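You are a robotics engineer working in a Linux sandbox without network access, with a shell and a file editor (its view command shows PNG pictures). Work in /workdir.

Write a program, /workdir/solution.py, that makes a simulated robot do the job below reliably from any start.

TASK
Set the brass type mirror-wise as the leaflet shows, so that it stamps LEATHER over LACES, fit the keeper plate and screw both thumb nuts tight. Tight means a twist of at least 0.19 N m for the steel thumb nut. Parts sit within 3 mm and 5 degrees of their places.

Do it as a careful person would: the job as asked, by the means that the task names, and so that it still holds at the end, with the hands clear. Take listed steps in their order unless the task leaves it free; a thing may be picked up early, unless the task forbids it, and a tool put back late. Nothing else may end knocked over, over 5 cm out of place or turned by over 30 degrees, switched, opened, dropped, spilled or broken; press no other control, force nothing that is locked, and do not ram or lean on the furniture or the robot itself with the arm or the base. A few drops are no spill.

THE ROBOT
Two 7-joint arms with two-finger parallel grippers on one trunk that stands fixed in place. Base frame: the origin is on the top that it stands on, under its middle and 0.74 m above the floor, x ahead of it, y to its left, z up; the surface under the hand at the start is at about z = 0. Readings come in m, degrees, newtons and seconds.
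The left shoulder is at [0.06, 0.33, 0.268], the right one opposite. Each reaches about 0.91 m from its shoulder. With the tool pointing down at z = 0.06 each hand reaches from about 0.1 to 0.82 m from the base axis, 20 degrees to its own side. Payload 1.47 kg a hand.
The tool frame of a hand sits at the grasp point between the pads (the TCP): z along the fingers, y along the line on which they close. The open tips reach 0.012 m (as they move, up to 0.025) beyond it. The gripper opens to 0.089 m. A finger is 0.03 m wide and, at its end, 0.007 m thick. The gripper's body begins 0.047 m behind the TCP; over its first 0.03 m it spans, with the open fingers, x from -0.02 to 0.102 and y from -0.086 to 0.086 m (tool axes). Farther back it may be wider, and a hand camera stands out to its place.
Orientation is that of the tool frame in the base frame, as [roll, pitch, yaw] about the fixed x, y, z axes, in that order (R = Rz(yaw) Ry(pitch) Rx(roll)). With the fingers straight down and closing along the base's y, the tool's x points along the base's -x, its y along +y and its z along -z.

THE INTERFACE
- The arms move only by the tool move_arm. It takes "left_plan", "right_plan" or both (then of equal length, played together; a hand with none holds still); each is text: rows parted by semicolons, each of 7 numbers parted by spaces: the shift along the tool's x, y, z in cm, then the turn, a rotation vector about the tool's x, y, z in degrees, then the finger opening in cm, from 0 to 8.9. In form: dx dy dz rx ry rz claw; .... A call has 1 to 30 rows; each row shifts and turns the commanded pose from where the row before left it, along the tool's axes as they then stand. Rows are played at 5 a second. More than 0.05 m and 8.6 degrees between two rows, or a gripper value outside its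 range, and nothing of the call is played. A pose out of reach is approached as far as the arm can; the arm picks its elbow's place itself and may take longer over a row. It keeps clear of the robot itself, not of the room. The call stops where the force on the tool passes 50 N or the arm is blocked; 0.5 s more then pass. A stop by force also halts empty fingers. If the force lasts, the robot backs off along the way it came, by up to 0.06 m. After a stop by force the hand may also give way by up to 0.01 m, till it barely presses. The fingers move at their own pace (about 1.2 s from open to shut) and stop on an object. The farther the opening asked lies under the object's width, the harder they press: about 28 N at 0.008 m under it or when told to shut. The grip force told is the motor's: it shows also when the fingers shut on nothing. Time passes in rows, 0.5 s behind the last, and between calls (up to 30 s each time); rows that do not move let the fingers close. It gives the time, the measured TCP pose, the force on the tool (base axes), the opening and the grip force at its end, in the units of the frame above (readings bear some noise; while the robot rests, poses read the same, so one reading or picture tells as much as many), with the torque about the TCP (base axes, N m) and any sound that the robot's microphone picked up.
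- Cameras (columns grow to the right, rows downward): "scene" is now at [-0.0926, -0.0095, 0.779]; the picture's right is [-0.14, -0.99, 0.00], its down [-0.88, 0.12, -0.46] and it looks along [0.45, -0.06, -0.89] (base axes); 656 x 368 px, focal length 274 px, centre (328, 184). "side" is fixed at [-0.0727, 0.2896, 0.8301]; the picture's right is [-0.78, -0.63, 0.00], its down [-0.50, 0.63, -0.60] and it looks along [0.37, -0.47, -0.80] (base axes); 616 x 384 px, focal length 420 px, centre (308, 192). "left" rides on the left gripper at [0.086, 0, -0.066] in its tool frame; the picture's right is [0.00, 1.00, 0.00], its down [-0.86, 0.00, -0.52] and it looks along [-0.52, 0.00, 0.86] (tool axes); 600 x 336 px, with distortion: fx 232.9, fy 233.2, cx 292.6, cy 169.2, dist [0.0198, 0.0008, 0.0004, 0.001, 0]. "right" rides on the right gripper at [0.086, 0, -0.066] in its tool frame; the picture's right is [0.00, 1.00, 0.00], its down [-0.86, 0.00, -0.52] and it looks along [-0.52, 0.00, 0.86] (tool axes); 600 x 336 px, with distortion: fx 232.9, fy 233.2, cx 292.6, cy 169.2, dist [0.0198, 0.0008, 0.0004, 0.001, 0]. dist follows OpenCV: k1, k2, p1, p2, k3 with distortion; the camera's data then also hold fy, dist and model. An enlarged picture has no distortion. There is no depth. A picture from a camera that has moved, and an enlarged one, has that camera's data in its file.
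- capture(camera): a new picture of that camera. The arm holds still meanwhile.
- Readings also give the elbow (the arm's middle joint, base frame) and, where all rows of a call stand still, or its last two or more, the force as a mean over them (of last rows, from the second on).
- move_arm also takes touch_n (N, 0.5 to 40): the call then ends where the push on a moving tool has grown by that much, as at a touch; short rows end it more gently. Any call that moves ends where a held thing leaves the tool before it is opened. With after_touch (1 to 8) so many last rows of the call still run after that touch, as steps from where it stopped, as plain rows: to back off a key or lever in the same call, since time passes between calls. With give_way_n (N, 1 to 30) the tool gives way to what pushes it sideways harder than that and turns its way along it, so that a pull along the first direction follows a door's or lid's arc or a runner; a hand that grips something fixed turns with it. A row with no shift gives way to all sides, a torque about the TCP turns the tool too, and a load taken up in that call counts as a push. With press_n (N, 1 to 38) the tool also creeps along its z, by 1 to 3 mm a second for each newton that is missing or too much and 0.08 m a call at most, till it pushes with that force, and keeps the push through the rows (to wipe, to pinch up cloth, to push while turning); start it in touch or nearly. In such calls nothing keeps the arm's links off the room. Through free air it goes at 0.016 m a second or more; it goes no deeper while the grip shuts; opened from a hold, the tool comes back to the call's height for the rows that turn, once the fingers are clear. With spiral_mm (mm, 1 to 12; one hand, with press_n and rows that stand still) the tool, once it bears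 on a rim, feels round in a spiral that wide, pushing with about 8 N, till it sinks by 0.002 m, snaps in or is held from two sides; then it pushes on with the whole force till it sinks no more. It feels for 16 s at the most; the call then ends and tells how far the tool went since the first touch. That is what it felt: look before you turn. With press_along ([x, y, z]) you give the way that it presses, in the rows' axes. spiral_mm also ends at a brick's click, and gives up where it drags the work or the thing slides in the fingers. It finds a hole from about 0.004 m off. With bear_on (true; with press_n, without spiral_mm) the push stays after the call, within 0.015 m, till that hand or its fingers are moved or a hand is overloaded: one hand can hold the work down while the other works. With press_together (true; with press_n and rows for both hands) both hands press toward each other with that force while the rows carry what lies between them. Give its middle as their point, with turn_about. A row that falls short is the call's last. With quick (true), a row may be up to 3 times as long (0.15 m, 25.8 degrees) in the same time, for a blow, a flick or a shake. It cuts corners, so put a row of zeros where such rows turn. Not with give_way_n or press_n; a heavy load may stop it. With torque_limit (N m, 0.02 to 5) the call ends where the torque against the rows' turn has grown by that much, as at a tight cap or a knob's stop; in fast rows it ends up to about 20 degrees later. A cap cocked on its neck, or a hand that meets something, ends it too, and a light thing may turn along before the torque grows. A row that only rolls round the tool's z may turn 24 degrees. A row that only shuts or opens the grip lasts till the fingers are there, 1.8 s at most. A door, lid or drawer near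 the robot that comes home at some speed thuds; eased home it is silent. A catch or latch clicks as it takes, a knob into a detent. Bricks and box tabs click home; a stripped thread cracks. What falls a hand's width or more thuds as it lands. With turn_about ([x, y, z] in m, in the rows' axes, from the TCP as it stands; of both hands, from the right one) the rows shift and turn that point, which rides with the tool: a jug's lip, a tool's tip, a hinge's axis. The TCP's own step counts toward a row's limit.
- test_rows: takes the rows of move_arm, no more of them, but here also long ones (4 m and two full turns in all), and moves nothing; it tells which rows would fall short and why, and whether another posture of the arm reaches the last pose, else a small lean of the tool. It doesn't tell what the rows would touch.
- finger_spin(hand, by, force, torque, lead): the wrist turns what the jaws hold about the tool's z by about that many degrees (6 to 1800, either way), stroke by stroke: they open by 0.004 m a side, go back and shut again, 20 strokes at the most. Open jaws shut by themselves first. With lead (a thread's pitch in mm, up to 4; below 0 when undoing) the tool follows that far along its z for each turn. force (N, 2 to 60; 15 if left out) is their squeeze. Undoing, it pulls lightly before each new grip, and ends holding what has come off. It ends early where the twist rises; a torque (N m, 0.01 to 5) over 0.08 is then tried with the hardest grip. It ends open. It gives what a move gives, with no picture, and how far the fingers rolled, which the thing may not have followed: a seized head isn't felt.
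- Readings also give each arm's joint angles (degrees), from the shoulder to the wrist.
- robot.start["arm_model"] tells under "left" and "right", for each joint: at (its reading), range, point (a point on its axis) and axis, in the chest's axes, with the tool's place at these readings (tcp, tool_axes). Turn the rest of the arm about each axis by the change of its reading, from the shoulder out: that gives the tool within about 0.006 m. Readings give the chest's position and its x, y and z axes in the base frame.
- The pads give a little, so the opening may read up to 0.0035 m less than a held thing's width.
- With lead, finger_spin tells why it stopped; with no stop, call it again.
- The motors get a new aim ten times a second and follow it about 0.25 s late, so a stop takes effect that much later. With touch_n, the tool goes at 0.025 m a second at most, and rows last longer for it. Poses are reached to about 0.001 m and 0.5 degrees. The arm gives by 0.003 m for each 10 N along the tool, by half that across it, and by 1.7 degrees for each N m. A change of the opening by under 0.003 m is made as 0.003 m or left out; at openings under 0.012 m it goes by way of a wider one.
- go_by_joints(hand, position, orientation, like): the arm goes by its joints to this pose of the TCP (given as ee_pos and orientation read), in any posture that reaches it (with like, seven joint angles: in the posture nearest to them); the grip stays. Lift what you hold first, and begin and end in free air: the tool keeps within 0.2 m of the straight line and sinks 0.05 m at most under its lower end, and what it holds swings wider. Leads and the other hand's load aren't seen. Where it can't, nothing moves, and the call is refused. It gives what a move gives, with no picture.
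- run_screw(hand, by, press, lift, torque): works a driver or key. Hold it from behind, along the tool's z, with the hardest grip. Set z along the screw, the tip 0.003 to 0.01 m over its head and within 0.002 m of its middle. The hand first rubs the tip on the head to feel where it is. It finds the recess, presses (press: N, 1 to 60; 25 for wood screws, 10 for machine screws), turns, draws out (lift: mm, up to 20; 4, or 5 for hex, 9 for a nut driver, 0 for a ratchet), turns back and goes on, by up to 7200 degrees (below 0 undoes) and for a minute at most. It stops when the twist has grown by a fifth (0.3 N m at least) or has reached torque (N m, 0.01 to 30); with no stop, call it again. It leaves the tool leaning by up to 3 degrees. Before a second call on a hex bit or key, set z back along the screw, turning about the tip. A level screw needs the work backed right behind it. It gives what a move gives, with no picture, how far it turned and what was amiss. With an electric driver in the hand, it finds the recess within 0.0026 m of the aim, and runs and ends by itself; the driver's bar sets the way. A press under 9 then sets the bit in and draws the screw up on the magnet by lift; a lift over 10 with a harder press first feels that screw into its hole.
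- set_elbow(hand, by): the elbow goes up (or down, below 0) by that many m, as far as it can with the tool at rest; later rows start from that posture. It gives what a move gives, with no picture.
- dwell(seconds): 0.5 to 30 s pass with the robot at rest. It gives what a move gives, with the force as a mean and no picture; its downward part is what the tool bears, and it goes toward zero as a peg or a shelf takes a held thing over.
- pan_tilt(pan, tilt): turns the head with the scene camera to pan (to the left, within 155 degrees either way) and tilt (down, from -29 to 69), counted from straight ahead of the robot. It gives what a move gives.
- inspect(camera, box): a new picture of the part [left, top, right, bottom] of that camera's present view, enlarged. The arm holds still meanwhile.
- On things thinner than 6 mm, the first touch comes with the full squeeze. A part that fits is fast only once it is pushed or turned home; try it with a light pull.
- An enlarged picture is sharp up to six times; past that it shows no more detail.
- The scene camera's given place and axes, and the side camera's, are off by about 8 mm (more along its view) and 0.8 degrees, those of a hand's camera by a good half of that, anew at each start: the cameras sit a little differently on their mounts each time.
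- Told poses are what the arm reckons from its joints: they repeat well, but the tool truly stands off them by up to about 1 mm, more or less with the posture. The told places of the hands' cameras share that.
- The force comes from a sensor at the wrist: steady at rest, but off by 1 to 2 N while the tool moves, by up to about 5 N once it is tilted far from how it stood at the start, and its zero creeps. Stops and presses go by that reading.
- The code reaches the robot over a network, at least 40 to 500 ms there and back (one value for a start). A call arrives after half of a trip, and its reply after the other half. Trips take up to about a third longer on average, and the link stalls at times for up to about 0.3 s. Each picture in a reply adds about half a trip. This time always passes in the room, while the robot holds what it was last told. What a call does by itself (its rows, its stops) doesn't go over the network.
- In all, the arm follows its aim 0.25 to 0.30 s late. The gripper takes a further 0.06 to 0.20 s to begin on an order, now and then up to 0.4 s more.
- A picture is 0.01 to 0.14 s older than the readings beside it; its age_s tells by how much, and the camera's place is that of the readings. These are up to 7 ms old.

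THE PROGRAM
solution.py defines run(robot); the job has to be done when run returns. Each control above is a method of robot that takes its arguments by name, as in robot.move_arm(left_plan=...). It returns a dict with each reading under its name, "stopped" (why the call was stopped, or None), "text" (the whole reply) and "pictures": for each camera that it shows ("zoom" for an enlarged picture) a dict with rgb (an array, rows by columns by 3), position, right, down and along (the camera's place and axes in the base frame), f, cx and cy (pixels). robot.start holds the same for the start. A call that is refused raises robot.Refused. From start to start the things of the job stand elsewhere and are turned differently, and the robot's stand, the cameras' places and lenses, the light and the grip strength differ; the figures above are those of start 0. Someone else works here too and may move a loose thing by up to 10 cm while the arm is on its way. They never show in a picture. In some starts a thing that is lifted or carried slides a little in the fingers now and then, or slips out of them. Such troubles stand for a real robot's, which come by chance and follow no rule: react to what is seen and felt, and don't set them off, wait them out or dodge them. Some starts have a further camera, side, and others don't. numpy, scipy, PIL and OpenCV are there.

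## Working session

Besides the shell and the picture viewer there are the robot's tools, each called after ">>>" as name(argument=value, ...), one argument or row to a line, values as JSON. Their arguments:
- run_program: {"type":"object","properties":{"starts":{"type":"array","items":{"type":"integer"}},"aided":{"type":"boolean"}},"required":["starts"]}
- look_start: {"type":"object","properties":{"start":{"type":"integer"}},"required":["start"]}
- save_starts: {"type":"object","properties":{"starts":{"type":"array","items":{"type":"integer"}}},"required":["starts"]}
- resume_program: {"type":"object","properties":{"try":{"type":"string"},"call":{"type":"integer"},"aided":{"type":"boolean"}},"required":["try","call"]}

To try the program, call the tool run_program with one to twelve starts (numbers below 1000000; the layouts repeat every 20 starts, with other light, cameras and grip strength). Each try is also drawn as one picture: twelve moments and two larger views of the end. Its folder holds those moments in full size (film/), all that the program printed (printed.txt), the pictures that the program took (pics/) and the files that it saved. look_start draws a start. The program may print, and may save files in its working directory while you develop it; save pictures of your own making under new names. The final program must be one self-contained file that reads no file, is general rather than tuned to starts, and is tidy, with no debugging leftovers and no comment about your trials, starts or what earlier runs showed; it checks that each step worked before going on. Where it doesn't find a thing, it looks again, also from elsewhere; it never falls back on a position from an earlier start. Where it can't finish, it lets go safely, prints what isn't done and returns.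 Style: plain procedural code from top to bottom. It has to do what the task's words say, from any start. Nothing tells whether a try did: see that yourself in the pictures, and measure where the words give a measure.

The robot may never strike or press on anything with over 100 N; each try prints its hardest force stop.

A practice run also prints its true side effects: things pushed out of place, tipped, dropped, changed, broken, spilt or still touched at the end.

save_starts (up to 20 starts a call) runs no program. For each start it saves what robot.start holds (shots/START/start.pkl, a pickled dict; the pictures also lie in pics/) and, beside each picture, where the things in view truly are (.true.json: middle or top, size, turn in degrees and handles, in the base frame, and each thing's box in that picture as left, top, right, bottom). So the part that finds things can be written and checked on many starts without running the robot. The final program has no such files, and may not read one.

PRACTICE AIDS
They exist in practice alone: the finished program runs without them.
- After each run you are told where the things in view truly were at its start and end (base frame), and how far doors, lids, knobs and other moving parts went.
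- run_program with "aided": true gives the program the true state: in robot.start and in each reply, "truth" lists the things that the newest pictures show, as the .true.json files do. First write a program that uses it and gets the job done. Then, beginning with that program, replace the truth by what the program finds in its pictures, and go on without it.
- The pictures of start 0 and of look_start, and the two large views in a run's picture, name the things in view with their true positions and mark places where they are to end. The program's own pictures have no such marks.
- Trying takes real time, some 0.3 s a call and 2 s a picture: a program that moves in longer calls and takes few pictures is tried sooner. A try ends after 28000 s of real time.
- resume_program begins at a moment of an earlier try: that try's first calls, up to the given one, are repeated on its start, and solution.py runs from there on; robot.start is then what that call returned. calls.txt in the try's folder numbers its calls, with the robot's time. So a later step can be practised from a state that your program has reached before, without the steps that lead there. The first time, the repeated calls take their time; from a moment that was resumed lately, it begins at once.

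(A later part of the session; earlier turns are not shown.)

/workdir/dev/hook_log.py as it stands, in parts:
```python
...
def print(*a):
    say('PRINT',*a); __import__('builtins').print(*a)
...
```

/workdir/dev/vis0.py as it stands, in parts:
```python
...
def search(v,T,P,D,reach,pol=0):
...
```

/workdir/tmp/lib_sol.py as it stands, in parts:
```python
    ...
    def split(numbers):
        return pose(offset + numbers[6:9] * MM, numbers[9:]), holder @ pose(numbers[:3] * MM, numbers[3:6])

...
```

View /workdir/tmp/m.png

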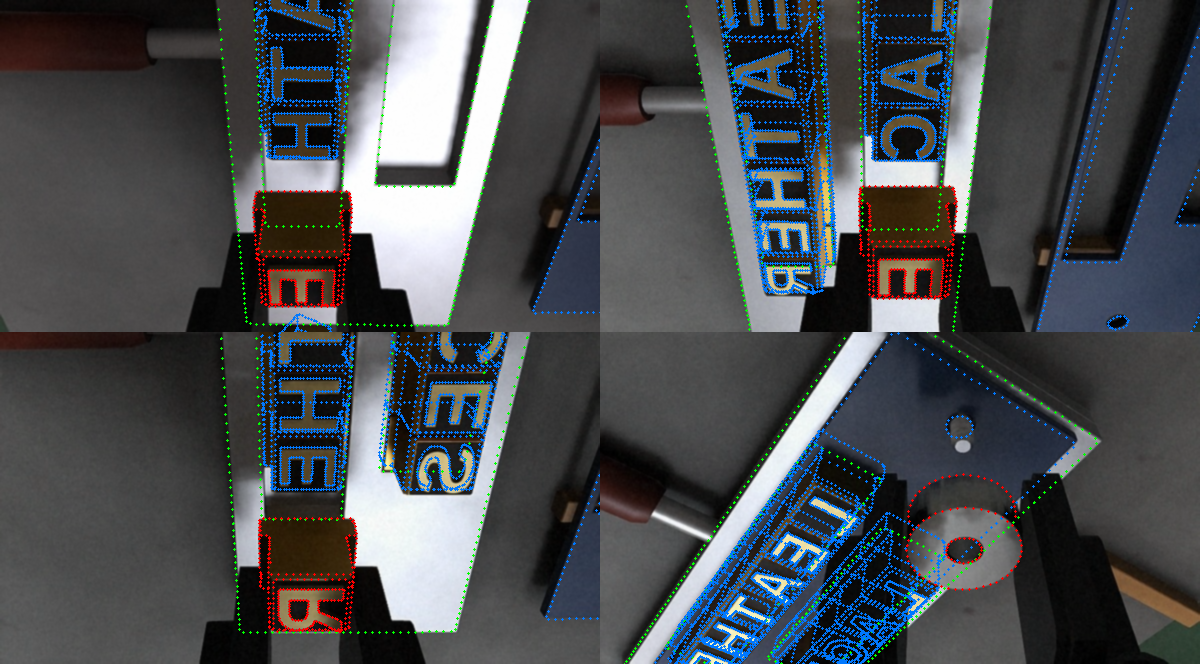

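```bash
cd /workdir && grep -h "would meet" runs/0*/joints.txt | sed -E 's/.*c[0-9]+ ([lr]) j.*(tcp \[[^]]*\] yaw [-0-9]+ tilt [0-9]+).*\(row [0-9]+: (.*); short.*/\1 \2 \3/' | sort | uniq -c; grep -E "^16(09|1[0-9]|2[0-9])" runs/019_start101/log.txt | cut -c1-170; grep -E "^16(1[0-9]|2[0-3]) " runs/019_start101/joints.txt | grep -v HOP | cut -c1-140 | head -8; grep -h "^[0-9]* c[0-9]* [lr] j" runs/0*/joints.txt | python3 -c "
import sys,re,numpy as np
d=[]
for l in sys.stdin:
    m=re.search(r' ([lr]) j.*tcp \[([^]]*)\] yaw (\S+) tilt (\S+)',l); p=np.array(m[2].split(),float); s=-1 if m[1]=='l' else 1
    d.append((round(np.hypot(p[0]-60,p[1]-330*s)),m[1],m[2],m[3],m[4],'would' in l))
seen=set()
for x in sorted(d):
    k=(x[0]//8,x[3])
    if k not in seen and len(seen)<16: print(x); seen.add(k)
"
```

```text
      2 r tcp [214 236 121] yaw -180 tilt 0 the arm would meet the other arm
      1 r tcp [214 261 116] yaw 113 tilt 0 the arm would meet the other arm
      1 r tcp [215 236 121] yaw -180 tilt 0 the arm would meet the other arm
      2 r tcp [217 253 118] yaw -108 tilt 0 the arm would meet the other arm
1609.2 c1071    move right {} err [ 10.6 -27.    1.3] F [-0.5 -0.4  0. ] w24.3 out of reach
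1609.2 c1071  = cross out of reach
1609.2 c1071= pick False w24.3
1609.2 c1071pick nut None [203.2 288.4  19. ] tilt0 yaw-29.8 s0.87 | right w25 open34 tilt0 cost3.6 held [-0.  0. 22.]
1623.9 c1081= pick True w23.2
1623.9 c1081start_nut 1
1613 c1073 r j [ 44  49  49  80 -38  68 127] el [ 209 -132  433] tcp [203 289 117] yaw 150 tilt 0 st 0.72 roll 107 
1615 c1074 r j [ 38  59  60  80 -52  71 133] el [ 239 -130  397] tcp [203 288  82] yaw 150 tilt 0 st 0.70 roll 107 
1616 c1076 r j [ 39  60  60  80 -52  70 133] el [ 240 -129  393] tcp [204 289  73] yaw 150 tilt 0 st 0.70 roll 107 
1617 c1077 r j [ 39  60  60  80 -52  70 133] el [ 240 -129  393] tcp [204 288  73] yaw 150 tilt 0 st 0.70 roll 107 
1618 c1078 r j [ 39  60  59  80 -52  70 133] el [ 239 -128  393] tcp [203 288  73] yaw 150 tilt 0 st 0.70 roll 107 
1620 c1079 r j [ 40  62  57  80 -54  67 134] el [ 241 -122  381] tcp [203 288  41] yaw 150 tilt 0 st 0.69 roll 107 
1622 c1080 r j [ 40  62  57  80 -54  67 134] el [ 241 -123  381] tcp [204 288  41] yaw 150 tilt 0 st 0.70 roll 107 
(149, 'r', '203 288  41', '150', '0', False)
(155, 'r', '213 304 123', '180', '0', False)
(157, 'r', '209 279  83', '120', '0', False)
(159, 'r', '210 278  82', '121', '0', False)
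(169, 'r', '214 261 116', '113', '0', True)
(175, 'r', '217 253 118', '-108', '0', True)
(180, 'r', '214 236 121', '-180', '0', True)
(184, 'l', ' 237 -281  124', '180', '0', False)
(185, 'r', '240 286  89', '-30', '40', False)
(186, 'l', ' 244 -302  123', '-180', '0', False)
(186, 'r', '240 285 115', '-29', '40', False)
(189, 'r', '228 244 111', '-60', '20', False)
(192, 'l', ' 126 -150  124', '150', '0', False)
(195, 'r', ' 93 138 133', '-120', '0', False)
(198, 'l', ' 214 -206  111', '30', '20', False)
(199, 'r', '187 177 131', '-90', '0', False)
```

```bash
cd /workdir && ls && wc -l src/*.py
```

```text
dev
pics
runs
shots
solution.py
src
start0
tmp
   37 src/1_head.py
  127 src/2_geom.py
  119 src/3_shapes.py
  195 src/4_motion.py
  208 src/5_vision.py
  116 src/6_setup.py
  228 src/7_things.py
  163 src/8_stock.py
  150 src/9_grips.py
  178 src/a_handle.py
  158 src/b_type.py
   75 src/c_plate.py
  137 src/d_nuts.py
   37 src/e_run.py
 1928 total
```

```bash
cd /workdir && cat src/1_head.py src/2_geom.py src/3_shapes.py
```

```text
"""Sets brass type for LEATHER over LACES, fits the keeper plate and tightens both thumb nuts.

Poses are 4 x 4 matrices in the base frame; lengths are in metres and angles in degrees.
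The holder's frame lies in the middle of its top face, with x toward its handle.
The bench's frame is where the holder's was when it was first seen.
A block's frame lies in its middle, with y toward the letter's head and z out of its face.
A nut's faces look alike, but its thread takes one way round only; its z is the way thought to belong on top.
"""
from types import SimpleNamespace as Record

import cv2
import numpy as np
from scipy.spatial.transform import Rotation

MM = 0.001
HANDS = ("left", "right")
SIDE = {"left": 1, "right": -1}

BOARD_TOP = 14 * MM
HOLDER_TOP = 30 * MM
SLOT_DEPTH = 8 * MM
STUD_Y = 88 * MM
STUD_HEIGHT = 13 * MM
ROWS = (("LEATHER", 17 * MM, 57.2 * MM), ("LACES", -17 * MM, 41.1 * MM))  # word, x, half length
BLOCK_HALF = np.array([8, 11.5, 12.2]) * MM
PLATE_HALF = np.array([30, 102, 2]) * MM
NUT_HALF = np.array([12.5, 12.5, 5]) * MM
LEAFLET_LEAN = 32

TRAVEL_Z = 0.115
CLOSE_LOOKS = ((0.056, 0.09, 0.105), (0.016, 0, 0.105), (0.056, -0.09, 0.105))
WIDE_LOOKS = ((0.01, 0.06, 0.17), (0.01, -0.06, 0.17))
OPEN = 0.0885
SPINNING_OPENING = 0.033
NUT_TORQUE = 0.28


# ---------------------------------------------------------------- geometry

def pose(position=(0, 0, 0), rotvec=(0, 0, 0)):
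    result = np.eye(4)
    result[:3, :3] = cv2.Rodrigues(np.radians(np.array(rotvec, float)))[0]
    result[:3, 3] = position
    return result


def turn(x=0, y=0, z=0):
    return pose(rotvec=(x, y, z))


def rotvec_of(frame):
    return Rotation.from_matrix(frame[:3, :3]).as_rotvec(degrees=True)


def inverse(frame):
    return np.linalg.inv(frame)


def apply(frame, points):
    return np.asarray(points) @ frame[:3, :3].T + frame[:3, 3]


def moved_to(frame, position):
    result = frame.copy()
    result[:3, 3] = position
    return result


def raised(frame, height):
    return pose((0, 0, height)) @ frame


def unit(vector):
    return vector / np.maximum(np.linalg.norm(vector, axis=-1, keepdims=True), 1e-9)


def heading(vector):
    return np.degrees(np.arctan2(vector[1], vector[0]))


def wrap(angle):
    return (angle + 180) % 360 - 180


def slant(vector):
    """The angle between a unit vector and straight up."""
    return np.degrees(np.arccos(np.clip(vector[2], -1, 1)))


def apart(one, another):
    """The distance and the angle between two poses."""
    step = inverse(one) @ another
    return np.linalg.norm(step[:3, 3]), np.linalg.norm(rotvec_of(step))


def level(frame):
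    """The frame turned by the least angle that points its z straight up."""
    axis = unit(np.cross(frame[:3, 2], [0, 0, 1]))
    return moved_to(pose(rotvec=axis * slant(frame[:3, 2])) @ frame, frame[:3, 3])


def tool_down(position, yaw, tilt=0):
    """A tool pose with the fingers down; a positive tilt raises the camera."""
    return pose(position) @ turn(z=yaw) @ turn(y=180) @ turn(y=tilt)


def boxes(*spans):
    """Boxes, as frames and half sizes, from (x0, x1, y0, y1, z0, z1) in mm."""
    spans = np.array(spans, float).reshape(-1, 3, 2) * MM
    frames = np.tile(np.eye(4), (len(spans), 1, 1))
    frames[:, :3, 3] = spans.mean(axis=2)
    return frames, np.abs(spans[..., 1] - spans[..., 0]) / 2


def corners(solid):
    """For each box, its eight corners."""
    signs = np.array(list(np.ndindex(2, 2, 2))) * 2 - 1
    return np.array([apply(frame, signs * half) for frame, half in zip(*solid)])


def placed(frame, solid):
    return frame @ solid[0], solid[1]


def joined(solids):
    solids = [boxes(), *solids]
    return np.concatenate([s[0] for s in solids]), np.concatenate([s[1] for s in solids])


def clearance(frames, solid, obstacles, enough=0.02):
    """For each pose of a solid, its least gap to the obstacles, by separating axes."""
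    moving = np.asarray(frames)[:, None] @ solid[0]
    offset = moving[:, :, None, :3, 3] - obstacles[0][:, :3, 3]
    outside = np.abs(np.einsum("nmoi,oij->nmoj", offset, obstacles[0][:, :3, :3])) - obstacles[1]
    rough = np.linalg.norm(np.maximum(outside, 0), axis=-1) - np.linalg.norm(solid[1], axis=1)[:, None]
    n, m, o = np.nonzero(rough < enough)
    axes = moving[n, m, :3, :3]
    r = axes.transpose(0, 2, 1) @ obstacles[0][o, :3, :3]
    t = np.einsum("ki,kij->kj", -offset[n, m, o], axes)
    a, b, size = solid[1][m], obstacles[1][o], np.abs(r)
    gap = np.maximum((np.abs(t) - a - np.einsum("kij,kj->ki", size, b)).max(axis=1),
                     (np.abs(np.einsum("ki,kij->kj", t, r)) - b - np.einsum("ki,kij->kj", a, size)).max(axis=1))
    for i, j in np.ndindex(3, 3):
        i1, i2, j1, j2 = (i + 1) % 3, (i + 2) % 3, (j + 1) % 3, (j + 2) % 3
        along = (np.abs(t[:, i2] * r[:, i1, j] - t[:, i1] * r[:, i2, j])
                 - a[:, i1] * size[:, i2, j] - a[:, i2] * size[:, i1, j]
                 - b[:, j1] * size[:, i, j2] - b[:, j2] * size[:, i, j1])
        length = np.hypot(r[:, i1, j], r[:, i2, j])
        gap = np.where(length > 0.05, np.maximum(gap, along / np.maximum(length, 0.05)), gap)
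    least = np.full(len(moving), enough)
    np.minimum.at(least, n, gap)
    return least


def hidden(points, eye, solid, shrink=0.0):
    """Tells for each point whether a box stands between it and the eye."""
    frames, halves = solid[0], solid[1] - shrink
    start = np.einsum("oi,oij->oj", eye - frames[:, :3, 3], frames[:, :3, :3])
    way = np.einsum("ni,oij->noj", points - eye, frames[:, :3, :3]) + 1e-12
    one, other = (-halves - start) / way, (halves - start) / way
    enter, leave = np.minimum(one, other).max(axis=2), np.maximum(one, other).min(axis=2)
    return ((enter < leave) & (enter < 1) & (leave > 0)).any(axis=1)


# ---------------------------------------------------------------- shapes

def edges(corners, step, closed=True, sign=0):
    """Points along a line of corners given in mm, as rows of (point, direction, sign).

    The sign is 1 where the left of the line, seen from above, is the brighter side, else 0.
    """
    corners = np.array(corners, float)
    if closed:
        corners = np.vstack([corners, corners[:1]])
    rows = []
    for start, end in zip(corners, corners[1:]):
        count = max(1, round(np.linalg.norm(end - start) / step))
        for part in (np.arange(count) + 0.5) / count:
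            rows.append([*(start + (end - start) * part) * MM, *unit(end - start), sign])
    return np.array(rows)


def rectangle(x0, x1, y0, y1, z):
    return [(x0, y0, z), (x1, y0, z), (x1, y1, z), (x0, y1, z)]


def ring(radius, z, count):
    angles = np.linspace(0, 2 * np.pi, count, endpoint=False)
    zero = np.zeros(count)
    return np.column_stack([radius * MM * np.cos(angles), radius * MM * np.sin(angles), zero + z * MM,
                            -np.sin(angles), np.cos(angles), zero, zero])


def fingertip(opening):
    """How far the fingers reach past the TCP; their links swing them forward as they close."""
    return np.sqrt(0.055 ** 2 - (opening / 2 - 0.009) ** 2) - 0.0299


def finger_solid(opening):
    gap, tip = opening / 2 / MM, fingertip(opening) / MM
    spans = []
    for s in (-1, 1):
        spans += [(-15.5, 15.5, s * gap, s * (gap + 7), tip - 40, tip),
                  (-12, 12, s * gap, s * (gap + 13.5), tip - 40, tip - 6),
                  (-16, 16, s * gap, s * (gap + 34), tip - 72, tip - 40)]
    return boxes(*spans)


def hand_solid(opening):
    wide = max(62, opening / 2 / MM + 42)
    return joined([finger_solid(opening),
                   boxes((-21, 21, -wide, wide, -77, -47), (-40, 40, -wide, wide, -160, -77),
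                         (20, 104, -25, 25, -125, -47), (-52, 52, -52, 52, -300, -160))])


HOLDER_OUTLINE = edges(rectangle(-37.8, 37.8, -104.8, 104.8, 0), 2.5, sign=1)
HOLDER_SLOTS = np.vstack([edges(rectangle(5, 29, -57.2, 57.2, 0), 2.5),
                          edges(rectangle(-29, -5, -41.1, 41.1, 0), 2.5)])
HOLDER_HANDLE = np.vstack([edges([(58, y, -8), (110, y, -8)], 2.5, closed=False) for y in (-7, 7)])
BOARD_OUTLINE = edges(rectangle(-135, 145, -300, 300, -16), 8)
BOARD_SOLID = boxes((-135, 145, -300, 300, -30, -16))
HOLDER_SOLID = boxes((-38, 38, -105, 105, -16, -8), (-38, -29, -105, 105, -8, 0), (-5, 5, -105, 105, -8, 0),
                     (29, 38, -105, 105, -8, 0), (5, 29, 57, 105, -8, 0), (5, 29, -105, -57, -8, 0),
                     (-29, -5, 41, 105, -8, 0), (-29, -5, -105, -41, -8, 0), (38, 117, -8, 8, -16, 0),
                     (-3, 3, 85, 91, 0, 13), (-3, 3, -91, -85, 0, 13))
RESTS_SOLID = boxes((-134, -66, 55, 65, -16, -8), (-134, -66, -65, -55, -16, -8),
                    (-97.5, -92.5, 157.5, 162.5, -16, -11), (-97.5, -92.5, -162.5, -157.5, -16, -11))
TABLE_SOLID = boxes((-500, 1000, -1000, 1000, -100, 0))
ROBOT_SOLID = boxes((-60, 65, -60, 60, 0, 800), (-10, 130, 260, 400, 0, 330), (-10, 130, -400, -260, 0, 330))

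ROOM_SOLID = boxes((-500, 600, 680, 900, 0, 900), (-500, 600, -900, -680, 0, 900), (390, 600, -900, 900, 0, 900),
                   (270, 600, 300, 900, 0, 900), (270, 600, -900, -300, 0, 900))  # the hands keep out of these

LEAFLET_FOOT = edges([(x, y, z) for x, y, z in ((37.5, 210, 60), (0, 210, 0), (0, -210, 0), (37.5, -210, 60))],
                     5, closed=False, sign=1)
LEAFLET_SOLID = placed(turn(y=LEAFLET_LEAN), boxes((-1, 10, -213, 213, 0, 300)))

BLOCK_SOLID = boxes((-8, 8, -11.5, 11.5, -12.2, -4.4), (-8, 8, -9, 9, -4.4, 9.6), (-6.2, 6.2, -7, 7, 9.6, 12.2))
BLOCK_CORE = boxes((-8, 8, -11.5, 11.5, -11.4, -4.4), (-8, 8, -9, 9, -11.4, 9.6))
BLOCK_PANEL = rectangle(-7.45, 7.45, -7.95, 7.95, 10.6)
BLOCK_PROFILE = [(-11.5, -11.7), (11.5, -11.7), (11.5, -4.4), (9, -4.4), (9, 9.6), (-9, 9.6), (-9, -4.4),
                 (-11.5, -4.4)]
BLOCK_EDGES = np.vstack([edges([(x, y, z) for y, z in BLOCK_PROFILE], 1.5) for x in (-8, 8)]
                        + [edges([(-8, y, z), (8, y, z)], 1.5, closed=False) for y, z in BLOCK_PROFILE])

BRASS_AREA = 600 * MM ** 2  # about what a block shows
LETTER_OUTLINES = {  # the raised, mirrored letters as x,y in tenths of a mm; a bar parts off an inner outline
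    "L": "53,68 23,68 23,-45 -53,-45 -53,-68 53,-68",
    "E": "-49,68 -49,45 25,45 25,12 -43,12 -43,-11 25,-11 25,-45 -53,-45 -53,-68 53,-68 53,68",
    "A": "-16,68 -61,-68 -35,-68 -23,-33 23,-33 35,-68 61,-68 16,68 | 0,45 17,-11 -17,-11",
    "T": "61,68 -61,68 -61,45 -15,45 -15,-68 15,-68 15,45 61,45",
    "H": "61,68 31,68 31,14 -31,14 -31,68 -61,68 -61,-68 -31,-68 -31,-10 31,-10 31,-68 61,-68",
    "R": "-16,68 -28,65 -42,58 -49,51 -54,42 -56,32 -55,19 -52,10 -47,1 -38,-6 -27,-11 -62,-68 -30,-68 0,-16 32,-16 "
         "32,-68 61,-68 61,68 | -26,34 -20,42 -12,45 32,45 32,6 -6,6 -17,9 -23,14 -27,23",
    "C": "-14,68 -28,65 -42,57 -54,46 -60,31 -37,24 -27,38 -15,44 -2,46 10,44 18,40 27,29 32,15 32,-7 28,-25 18,-39 "
         "8,-44 -10,-45 -22,-41 -31,-34 -38,-20 -62,-30 -51,-49 -42,-57 -23,-66 -10,-68 15,-66 27,-62 38,-55 46,-48 "
         "53,-38 58,-25 61,-10 61,7 56,32 51,43 36,58 23,64 6,68",
    "S": "-19,67 -37,62 -50,52 -57,34 -29,31 -24,39 -16,45 -5,48 6,48 16,45 22,42 26,33 24,25 15,19 -34,7 -51,-3 "
         "-59,-13 -61,-26 -60,-37 -55,-49 -47,-57 -38,-62 -26,-66 -13,-68 5,-68 20,-66 33,-63 45,-57 57,-44 62,-31 "
         "34,-27 28,-36 18,-44 -6,-47 -17,-45 -25,-42 -31,-36 -32,-28 -29,-22 -21,-16 26,-4 44,5 52,14 55,25 55,39 "
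         "50,50 38,60 16,67",
}
LETTERS = {letter: [np.array([(*map(int, point.split(",")), 122) for point in part.split()]) / 10
                    for part in text.split("|")] for letter, text in LETTER_OUTLINES.items()}
LETTER_EDGES = {letter: np.vstack([edges(part, 0.7, sign=1) for part in parts]) for letter, parts in LETTERS.items()}

PLATE_SOLID = boxes((-30, 30, -102, 102, -2, 2))
PLATE_EDGES = np.vstack([edges(rectangle(-30, 30, -102, 102, 2), 2.5),
                         edges(rectangle(7.2, 26.8, -57.3, 57.3, 2), 2.5),
                         edges(rectangle(-26.8, -7.2, -41.3, 41.3, 2), 2.5),
                         ring(3.6, 2, 16) + [0, STUD_Y, 0, 0, 0, 0, 0],
                         ring(3.6, 2, 16) - [0, STUD_Y, 0, 0, 0, 0, 0]])

NUT_SOLID = joined([placed(turn(z=a), boxes((-12.3, 12.3, -3.3, 3.3, -5, 5))) for a in range(0, 180, 30)])
NUT_CORE = joined([placed(turn(z=a), boxes((-11.3, 11.3, -3, 3, -5, 5))) for a in range(0, 180, 30)])
NUT_EDGES = np.vstack([ring(radius, z, count) for radius, count in ((11.7, 48), (3.6, 24)) for z in (5, -5)])

SOLIDS = {"block": BLOCK_SOLID, "nut": NUT_SOLID, "plate": PLATE_SOLID}
HULLS = {"block": boxes((-8, 8, -9, 9, -12.2, 12.2)), "nut": boxes((-12, 12, -12, 12, -5, 5)), "plate": PLATE_SOLID}
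CORES = {"block": BLOCK_CORE, "nut": NUT_CORE, "plate": None}
COUNTS = {"block": 12, "nut": 2}
```

```bash
cd /workdir && cat src/4_motion.py
```

```text
# ---------------------------------------------------------------- moving

def tool_pose(reading, hand):
    result = pose(reading[hand + "_ee_pos"])
    result[:3, :3] = Rotation.from_euler("xyz", reading[hand + "_orientation"], degrees=True).as_matrix()
    return result


def other(hand):
    return HANDS[1 - HANDS.index(hand)]


def shoulder(hand):
    return np.array([0.06, 0.33 * SIDE[hand], 0.268])


def posture(hand, tool):
    """The arm's strain (1 at the edge of what is safe) and roughly its joint angles, with the elbow on top."""
    along = tool[:3, 2]
    flange = tool[:3, 3] - 0.247 * along - shoulder(hand)
    forearm = np.array([*unit(flange[:2]), -0.6])
    for _ in range(4):
        offset = unit(forearm - along * (forearm @ along))
        wrist = flange - 0.076 * offset
        out, span = np.hypot(*wrist[:2]), np.linalg.norm(wrist)
        rise = np.arctan2(wrist[2], out) + np.arccos(np.clip((span ** 2 - 0.0347) / (0.5954 * span), -1, 1))
        dip = np.arctan2(wrist[2] - 0.2977 * np.sin(rise), out - 0.2977 * np.cos(rise)) - 0.2225
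        forearm = np.array([*unit(wrist[:2]) * np.cos(dip), np.sin(dip)])
    bend = np.degrees(np.arccos(np.clip(forearm @ along, -1, 1)))
    inward = -SIDE[hand] * heading(wrist)
    elbow_out = -0.2977 * np.cos(rise) * np.sin(np.radians(np.clip(inward + 25, 0, 90)))
    strain = max(abs(span - 0.392) / 0.242, (100 - bend) / 88, (bend - 100) / 50, elbow_out / 0.14)
    return strain, [inward, 80 - np.degrees(rise), 0, 10 + np.degrees(rise - dip), 0, bend,
                    SIDE[hand] * heading(offset @ tool[:3, :3])]


def strain_at(hand, tool):
    strain, joints = posture(hand, tool)
    return max(strain, abs(joints[6]) / 165)


def thing_solid(thing):
    return placed(thing.pose, SOLIDS[thing.kind])


def fixtures(job):
    return joined([TABLE_SOLID, placed(job.bench, joined([BOARD_SOLID, RESTS_SOLID])),
                   placed(job.holder, HOLDER_SOLID)])


def surroundings(job, without=None):
    return joined([fixtures(job)] + [thing_solid(thing) for thing in job.things if thing is not without])


def obstacles(job, hand, without=None):
    """All that this hand must keep clear of."""
    return joined([surroundings(job, without), ROBOT_SOLID, placed(job.leaflet, LEAFLET_SOLID),
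                   placed(job.bench, ROOM_SOLID), placed(park_pose(job, other(hand)), hand_solid(OPEN))])


def park_pose(job, hand):
    return tool_down((0.36, job.bench[1, 3] + 0.52 * SIDE[hand], 0.2), 180)


def swing_and_yaw(tool):
    """Splits a tool's attitude into a lean, as a rotation vector, and a yaw."""
    upright = level(tool @ turn(y=180))
    return rotvec_of(tool @ turn(y=180) @ upright.T), heading(upright[:3, 0])


def between(start, end, laps=0, pivot=None, stride=0.045, swing=7):
    """Poses from start to end, at most a stride and a swing apart: straight, or in an arc about a pivot."""
    (lean0, yaw0), (lean1, yaw1) = swing_and_yaw(start), swing_and_yaw(end)
    spin = wrap(yaw1 - yaw0) + 360 * laps
    a, b = start[:3, 3], end[:3, 3]
    length = np.linalg.norm(b - a) * (1 if pivot is None else 1.3)
    count = int(np.ceil(max(length / stride, np.hypot(spin, np.linalg.norm(lean1 - lean0)) / swing, 1)))
    poses = []
    for part in np.arange(1, count + 1) / count:
        point = a + (b - a) * part
        if pivot is not None:
            radius = (1 - part) * np.hypot(*(a - pivot)[:2]) + part * np.hypot(*(b - pivot)[:2])
            point[:2] = pivot[:2] + radius * unit((point - pivot)[:2])
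        poses.append(pose(point, lean0 + (lean1 - lean0) * part) @ tool_down((0, 0, 0), yaw0 + spin * part))
    return poses


def play(job, hand, poses, opening=None, **options):
    """Moves a hand through poses. Returns why it stopped early, or None."""
    arm = job.arms[hand]
    arm.opening = arm.opening if opening is None else opening
    for first in range(0, len(poses), 30):
        chain = [arm.aim] + poses[first:first + 30]
        steps = [inverse(a) @ b for a, b in zip(chain, chain[1:])]
        rows = [[*step[:3, 3] * 100, *rotvec_of(step), arm.opening * 100] for step in steps]
        plan = ";".join(" ".join(f"{value:.4f}" for value in row) for row in rows)
        job.reading = job.robot.move_arm(**{hand + "_plan": plan}, **options)
        stopped = job.reading["stopped"] or ("out of reach" if "out of reach" in job.reading["text"] else None)
        arm.aim = tool_pose(job.reading, hand) if stopped or "press_n" in options else chain[-1]
        if stopped:
            return stopped
    return None


def slide(job, hand, goal, stride=0.045, rest=0, opening=None, **options):
    """Moves a hand straight to a goal nearby, and rests there for some rows."""
    return play(job, hand, between(job.arms[hand].aim, goal, stride=stride) + [goal] * rest, opening, **options)


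def settle(job, hand, goal):
    """Brings a hand that is in free air, and near its goal, exactly there."""
    for _ in range(3):
        job.arms[hand].aim = tool_pose(job.reading, hand)
        distance, angle = apart(job.arms[hand].aim, goal)
        if distance < 0.3 * MM and angle < 0.3:
            break
        stopped = slide(job, hand, goal, stride=0.01, rest=1)
        if stopped:
            return stopped
    return None


def set_grip(job, hand, opening):
    play(job, hand, [job.arms[hand].aim] * 2, opening)
    return job.reading[hand + "_grip_width"]


def hop(job, hand, goals):
    """Goes to poses in free air by the joints, which keeps the elbow on top. Returns why it stopped early."""
    for goal in goals:
        try:
            job.reading = job.robot.go_by_joints(
                hand=hand, position=goal[:3, 3].tolist(), like=[float(angle) for angle in posture(hand, goal)[1]],
                orientation=Rotation.from_matrix(goal[:3, :3]).as_euler("xyz", degrees=True).tolist())
            job.arms[hand].aim, stopped = tool_pose(job.reading, hand), job.reading["stopped"]
        except job.robot.Refused:  # near the other arm, only rows are allowed
            stopped = slide(job, hand, goal)
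        if stopped:
            return stopped
    return None


def route(job, hand, start, end, solid):
    """Short hops on a safe way between two poses at travelling height, or None if there is no such way."""
    avoid = obstacles(job, hand)
    room = min(clearance([start, end], solid, avoid).min() - MM, 0.012)
    limit = max(1.03, posture(hand, start)[0] + 0.05, posture(hand, end)[0] + 0.02)
    roll = job.reading[hand + "_joint angles"][6]
    via = tool_down((0.36, 0.1 * SIDE[hand], 0.14), 180 + heading((0.3, -0.23 * SIDE[hand])))
    ways = [[(start, end, laps, pivot)] for pivot in (None, shoulder(hand)) for laps in (0, -1, 1)]
    ways += [[(start, via, first), (via, end, second)] for first in (0, -1, 1) for second in (0, -1, 1)]
    for legs in ways:
        steps = [step for leg in legs for step in between(*leg, stride=0.02)]
        strains, joints = zip(*(posture(hand, step) for step in steps))
        rolls = np.unwrap([roll] + [angles[6] for angles in joints], period=360)
        wound_up = np.abs(rolls[1:]).max() > max(178, abs(rolls[1]))
        if max(strains) <= limit and not wound_up and clearance(steps, solid, avoid).min() > room:
            return [step for leg in legs for step in between(*leg, stride=0.12, swing=100)]
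    return None


def cross(job, hand, goal, opening=None):
    """Lifts a hand and its load, carries them across and lowers them to a goal. Returns why it stopped early."""
    arm = job.arms[hand]
    arm.parked, arm.aim = False, tool_pose(job.reading, hand)
    opening = arm.opening if opening is None else opening
    solid = hand_solid(min(opening, arm.opening))
    if arm.load is not None:
        solid = joined([hand_solid(arm.grip.width), placed(arm.grip.held, SOLIDS[arm.load.kind])])
        direct = between(arm.aim, goal, stride=0.02)
        if len(direct) < 7 and clearance(direct, solid, obstacles(job, hand)).min() > 0.012:
            return slide(job, hand, goal, stride=0.02, rest=2)
    start, end = (raised(tool, max(0, TRAVEL_Z - tool[2, 3])) for tool in (arm.aim, goal))
    hops = route(job, hand, start, end, solid)
    stopped = "no safe way" if hops is None else None
    if not stopped and (apart(arm.aim, start)[0] > 5 * MM or opening < arm.opening):
        stopped = slide(job, hand, start, opening=min(opening, arm.opening))
    stopped = stopped or hop(job, hand, hops) or slide(job, hand, goal, stride=0.02, rest=2, opening=opening)
    if stopped:
        arm.setbacks.append(goal)
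    return stopped


def park(job, hand):
    if not job.arms[hand].parked and all(cross(job, hand, park_pose(job, hand)) for _ in range(3)):
        raise RuntimeError(f"the {hand} hand cannot get out of the way")
    job.arms[hand].parked = True


def travel(job, hand, goal, opening=None):
    """Takes a hand to a goal while the other one is parked. Returns why it stopped early."""
    park(job, other(hand))
    return cross(job, hand, goal, opening)
```

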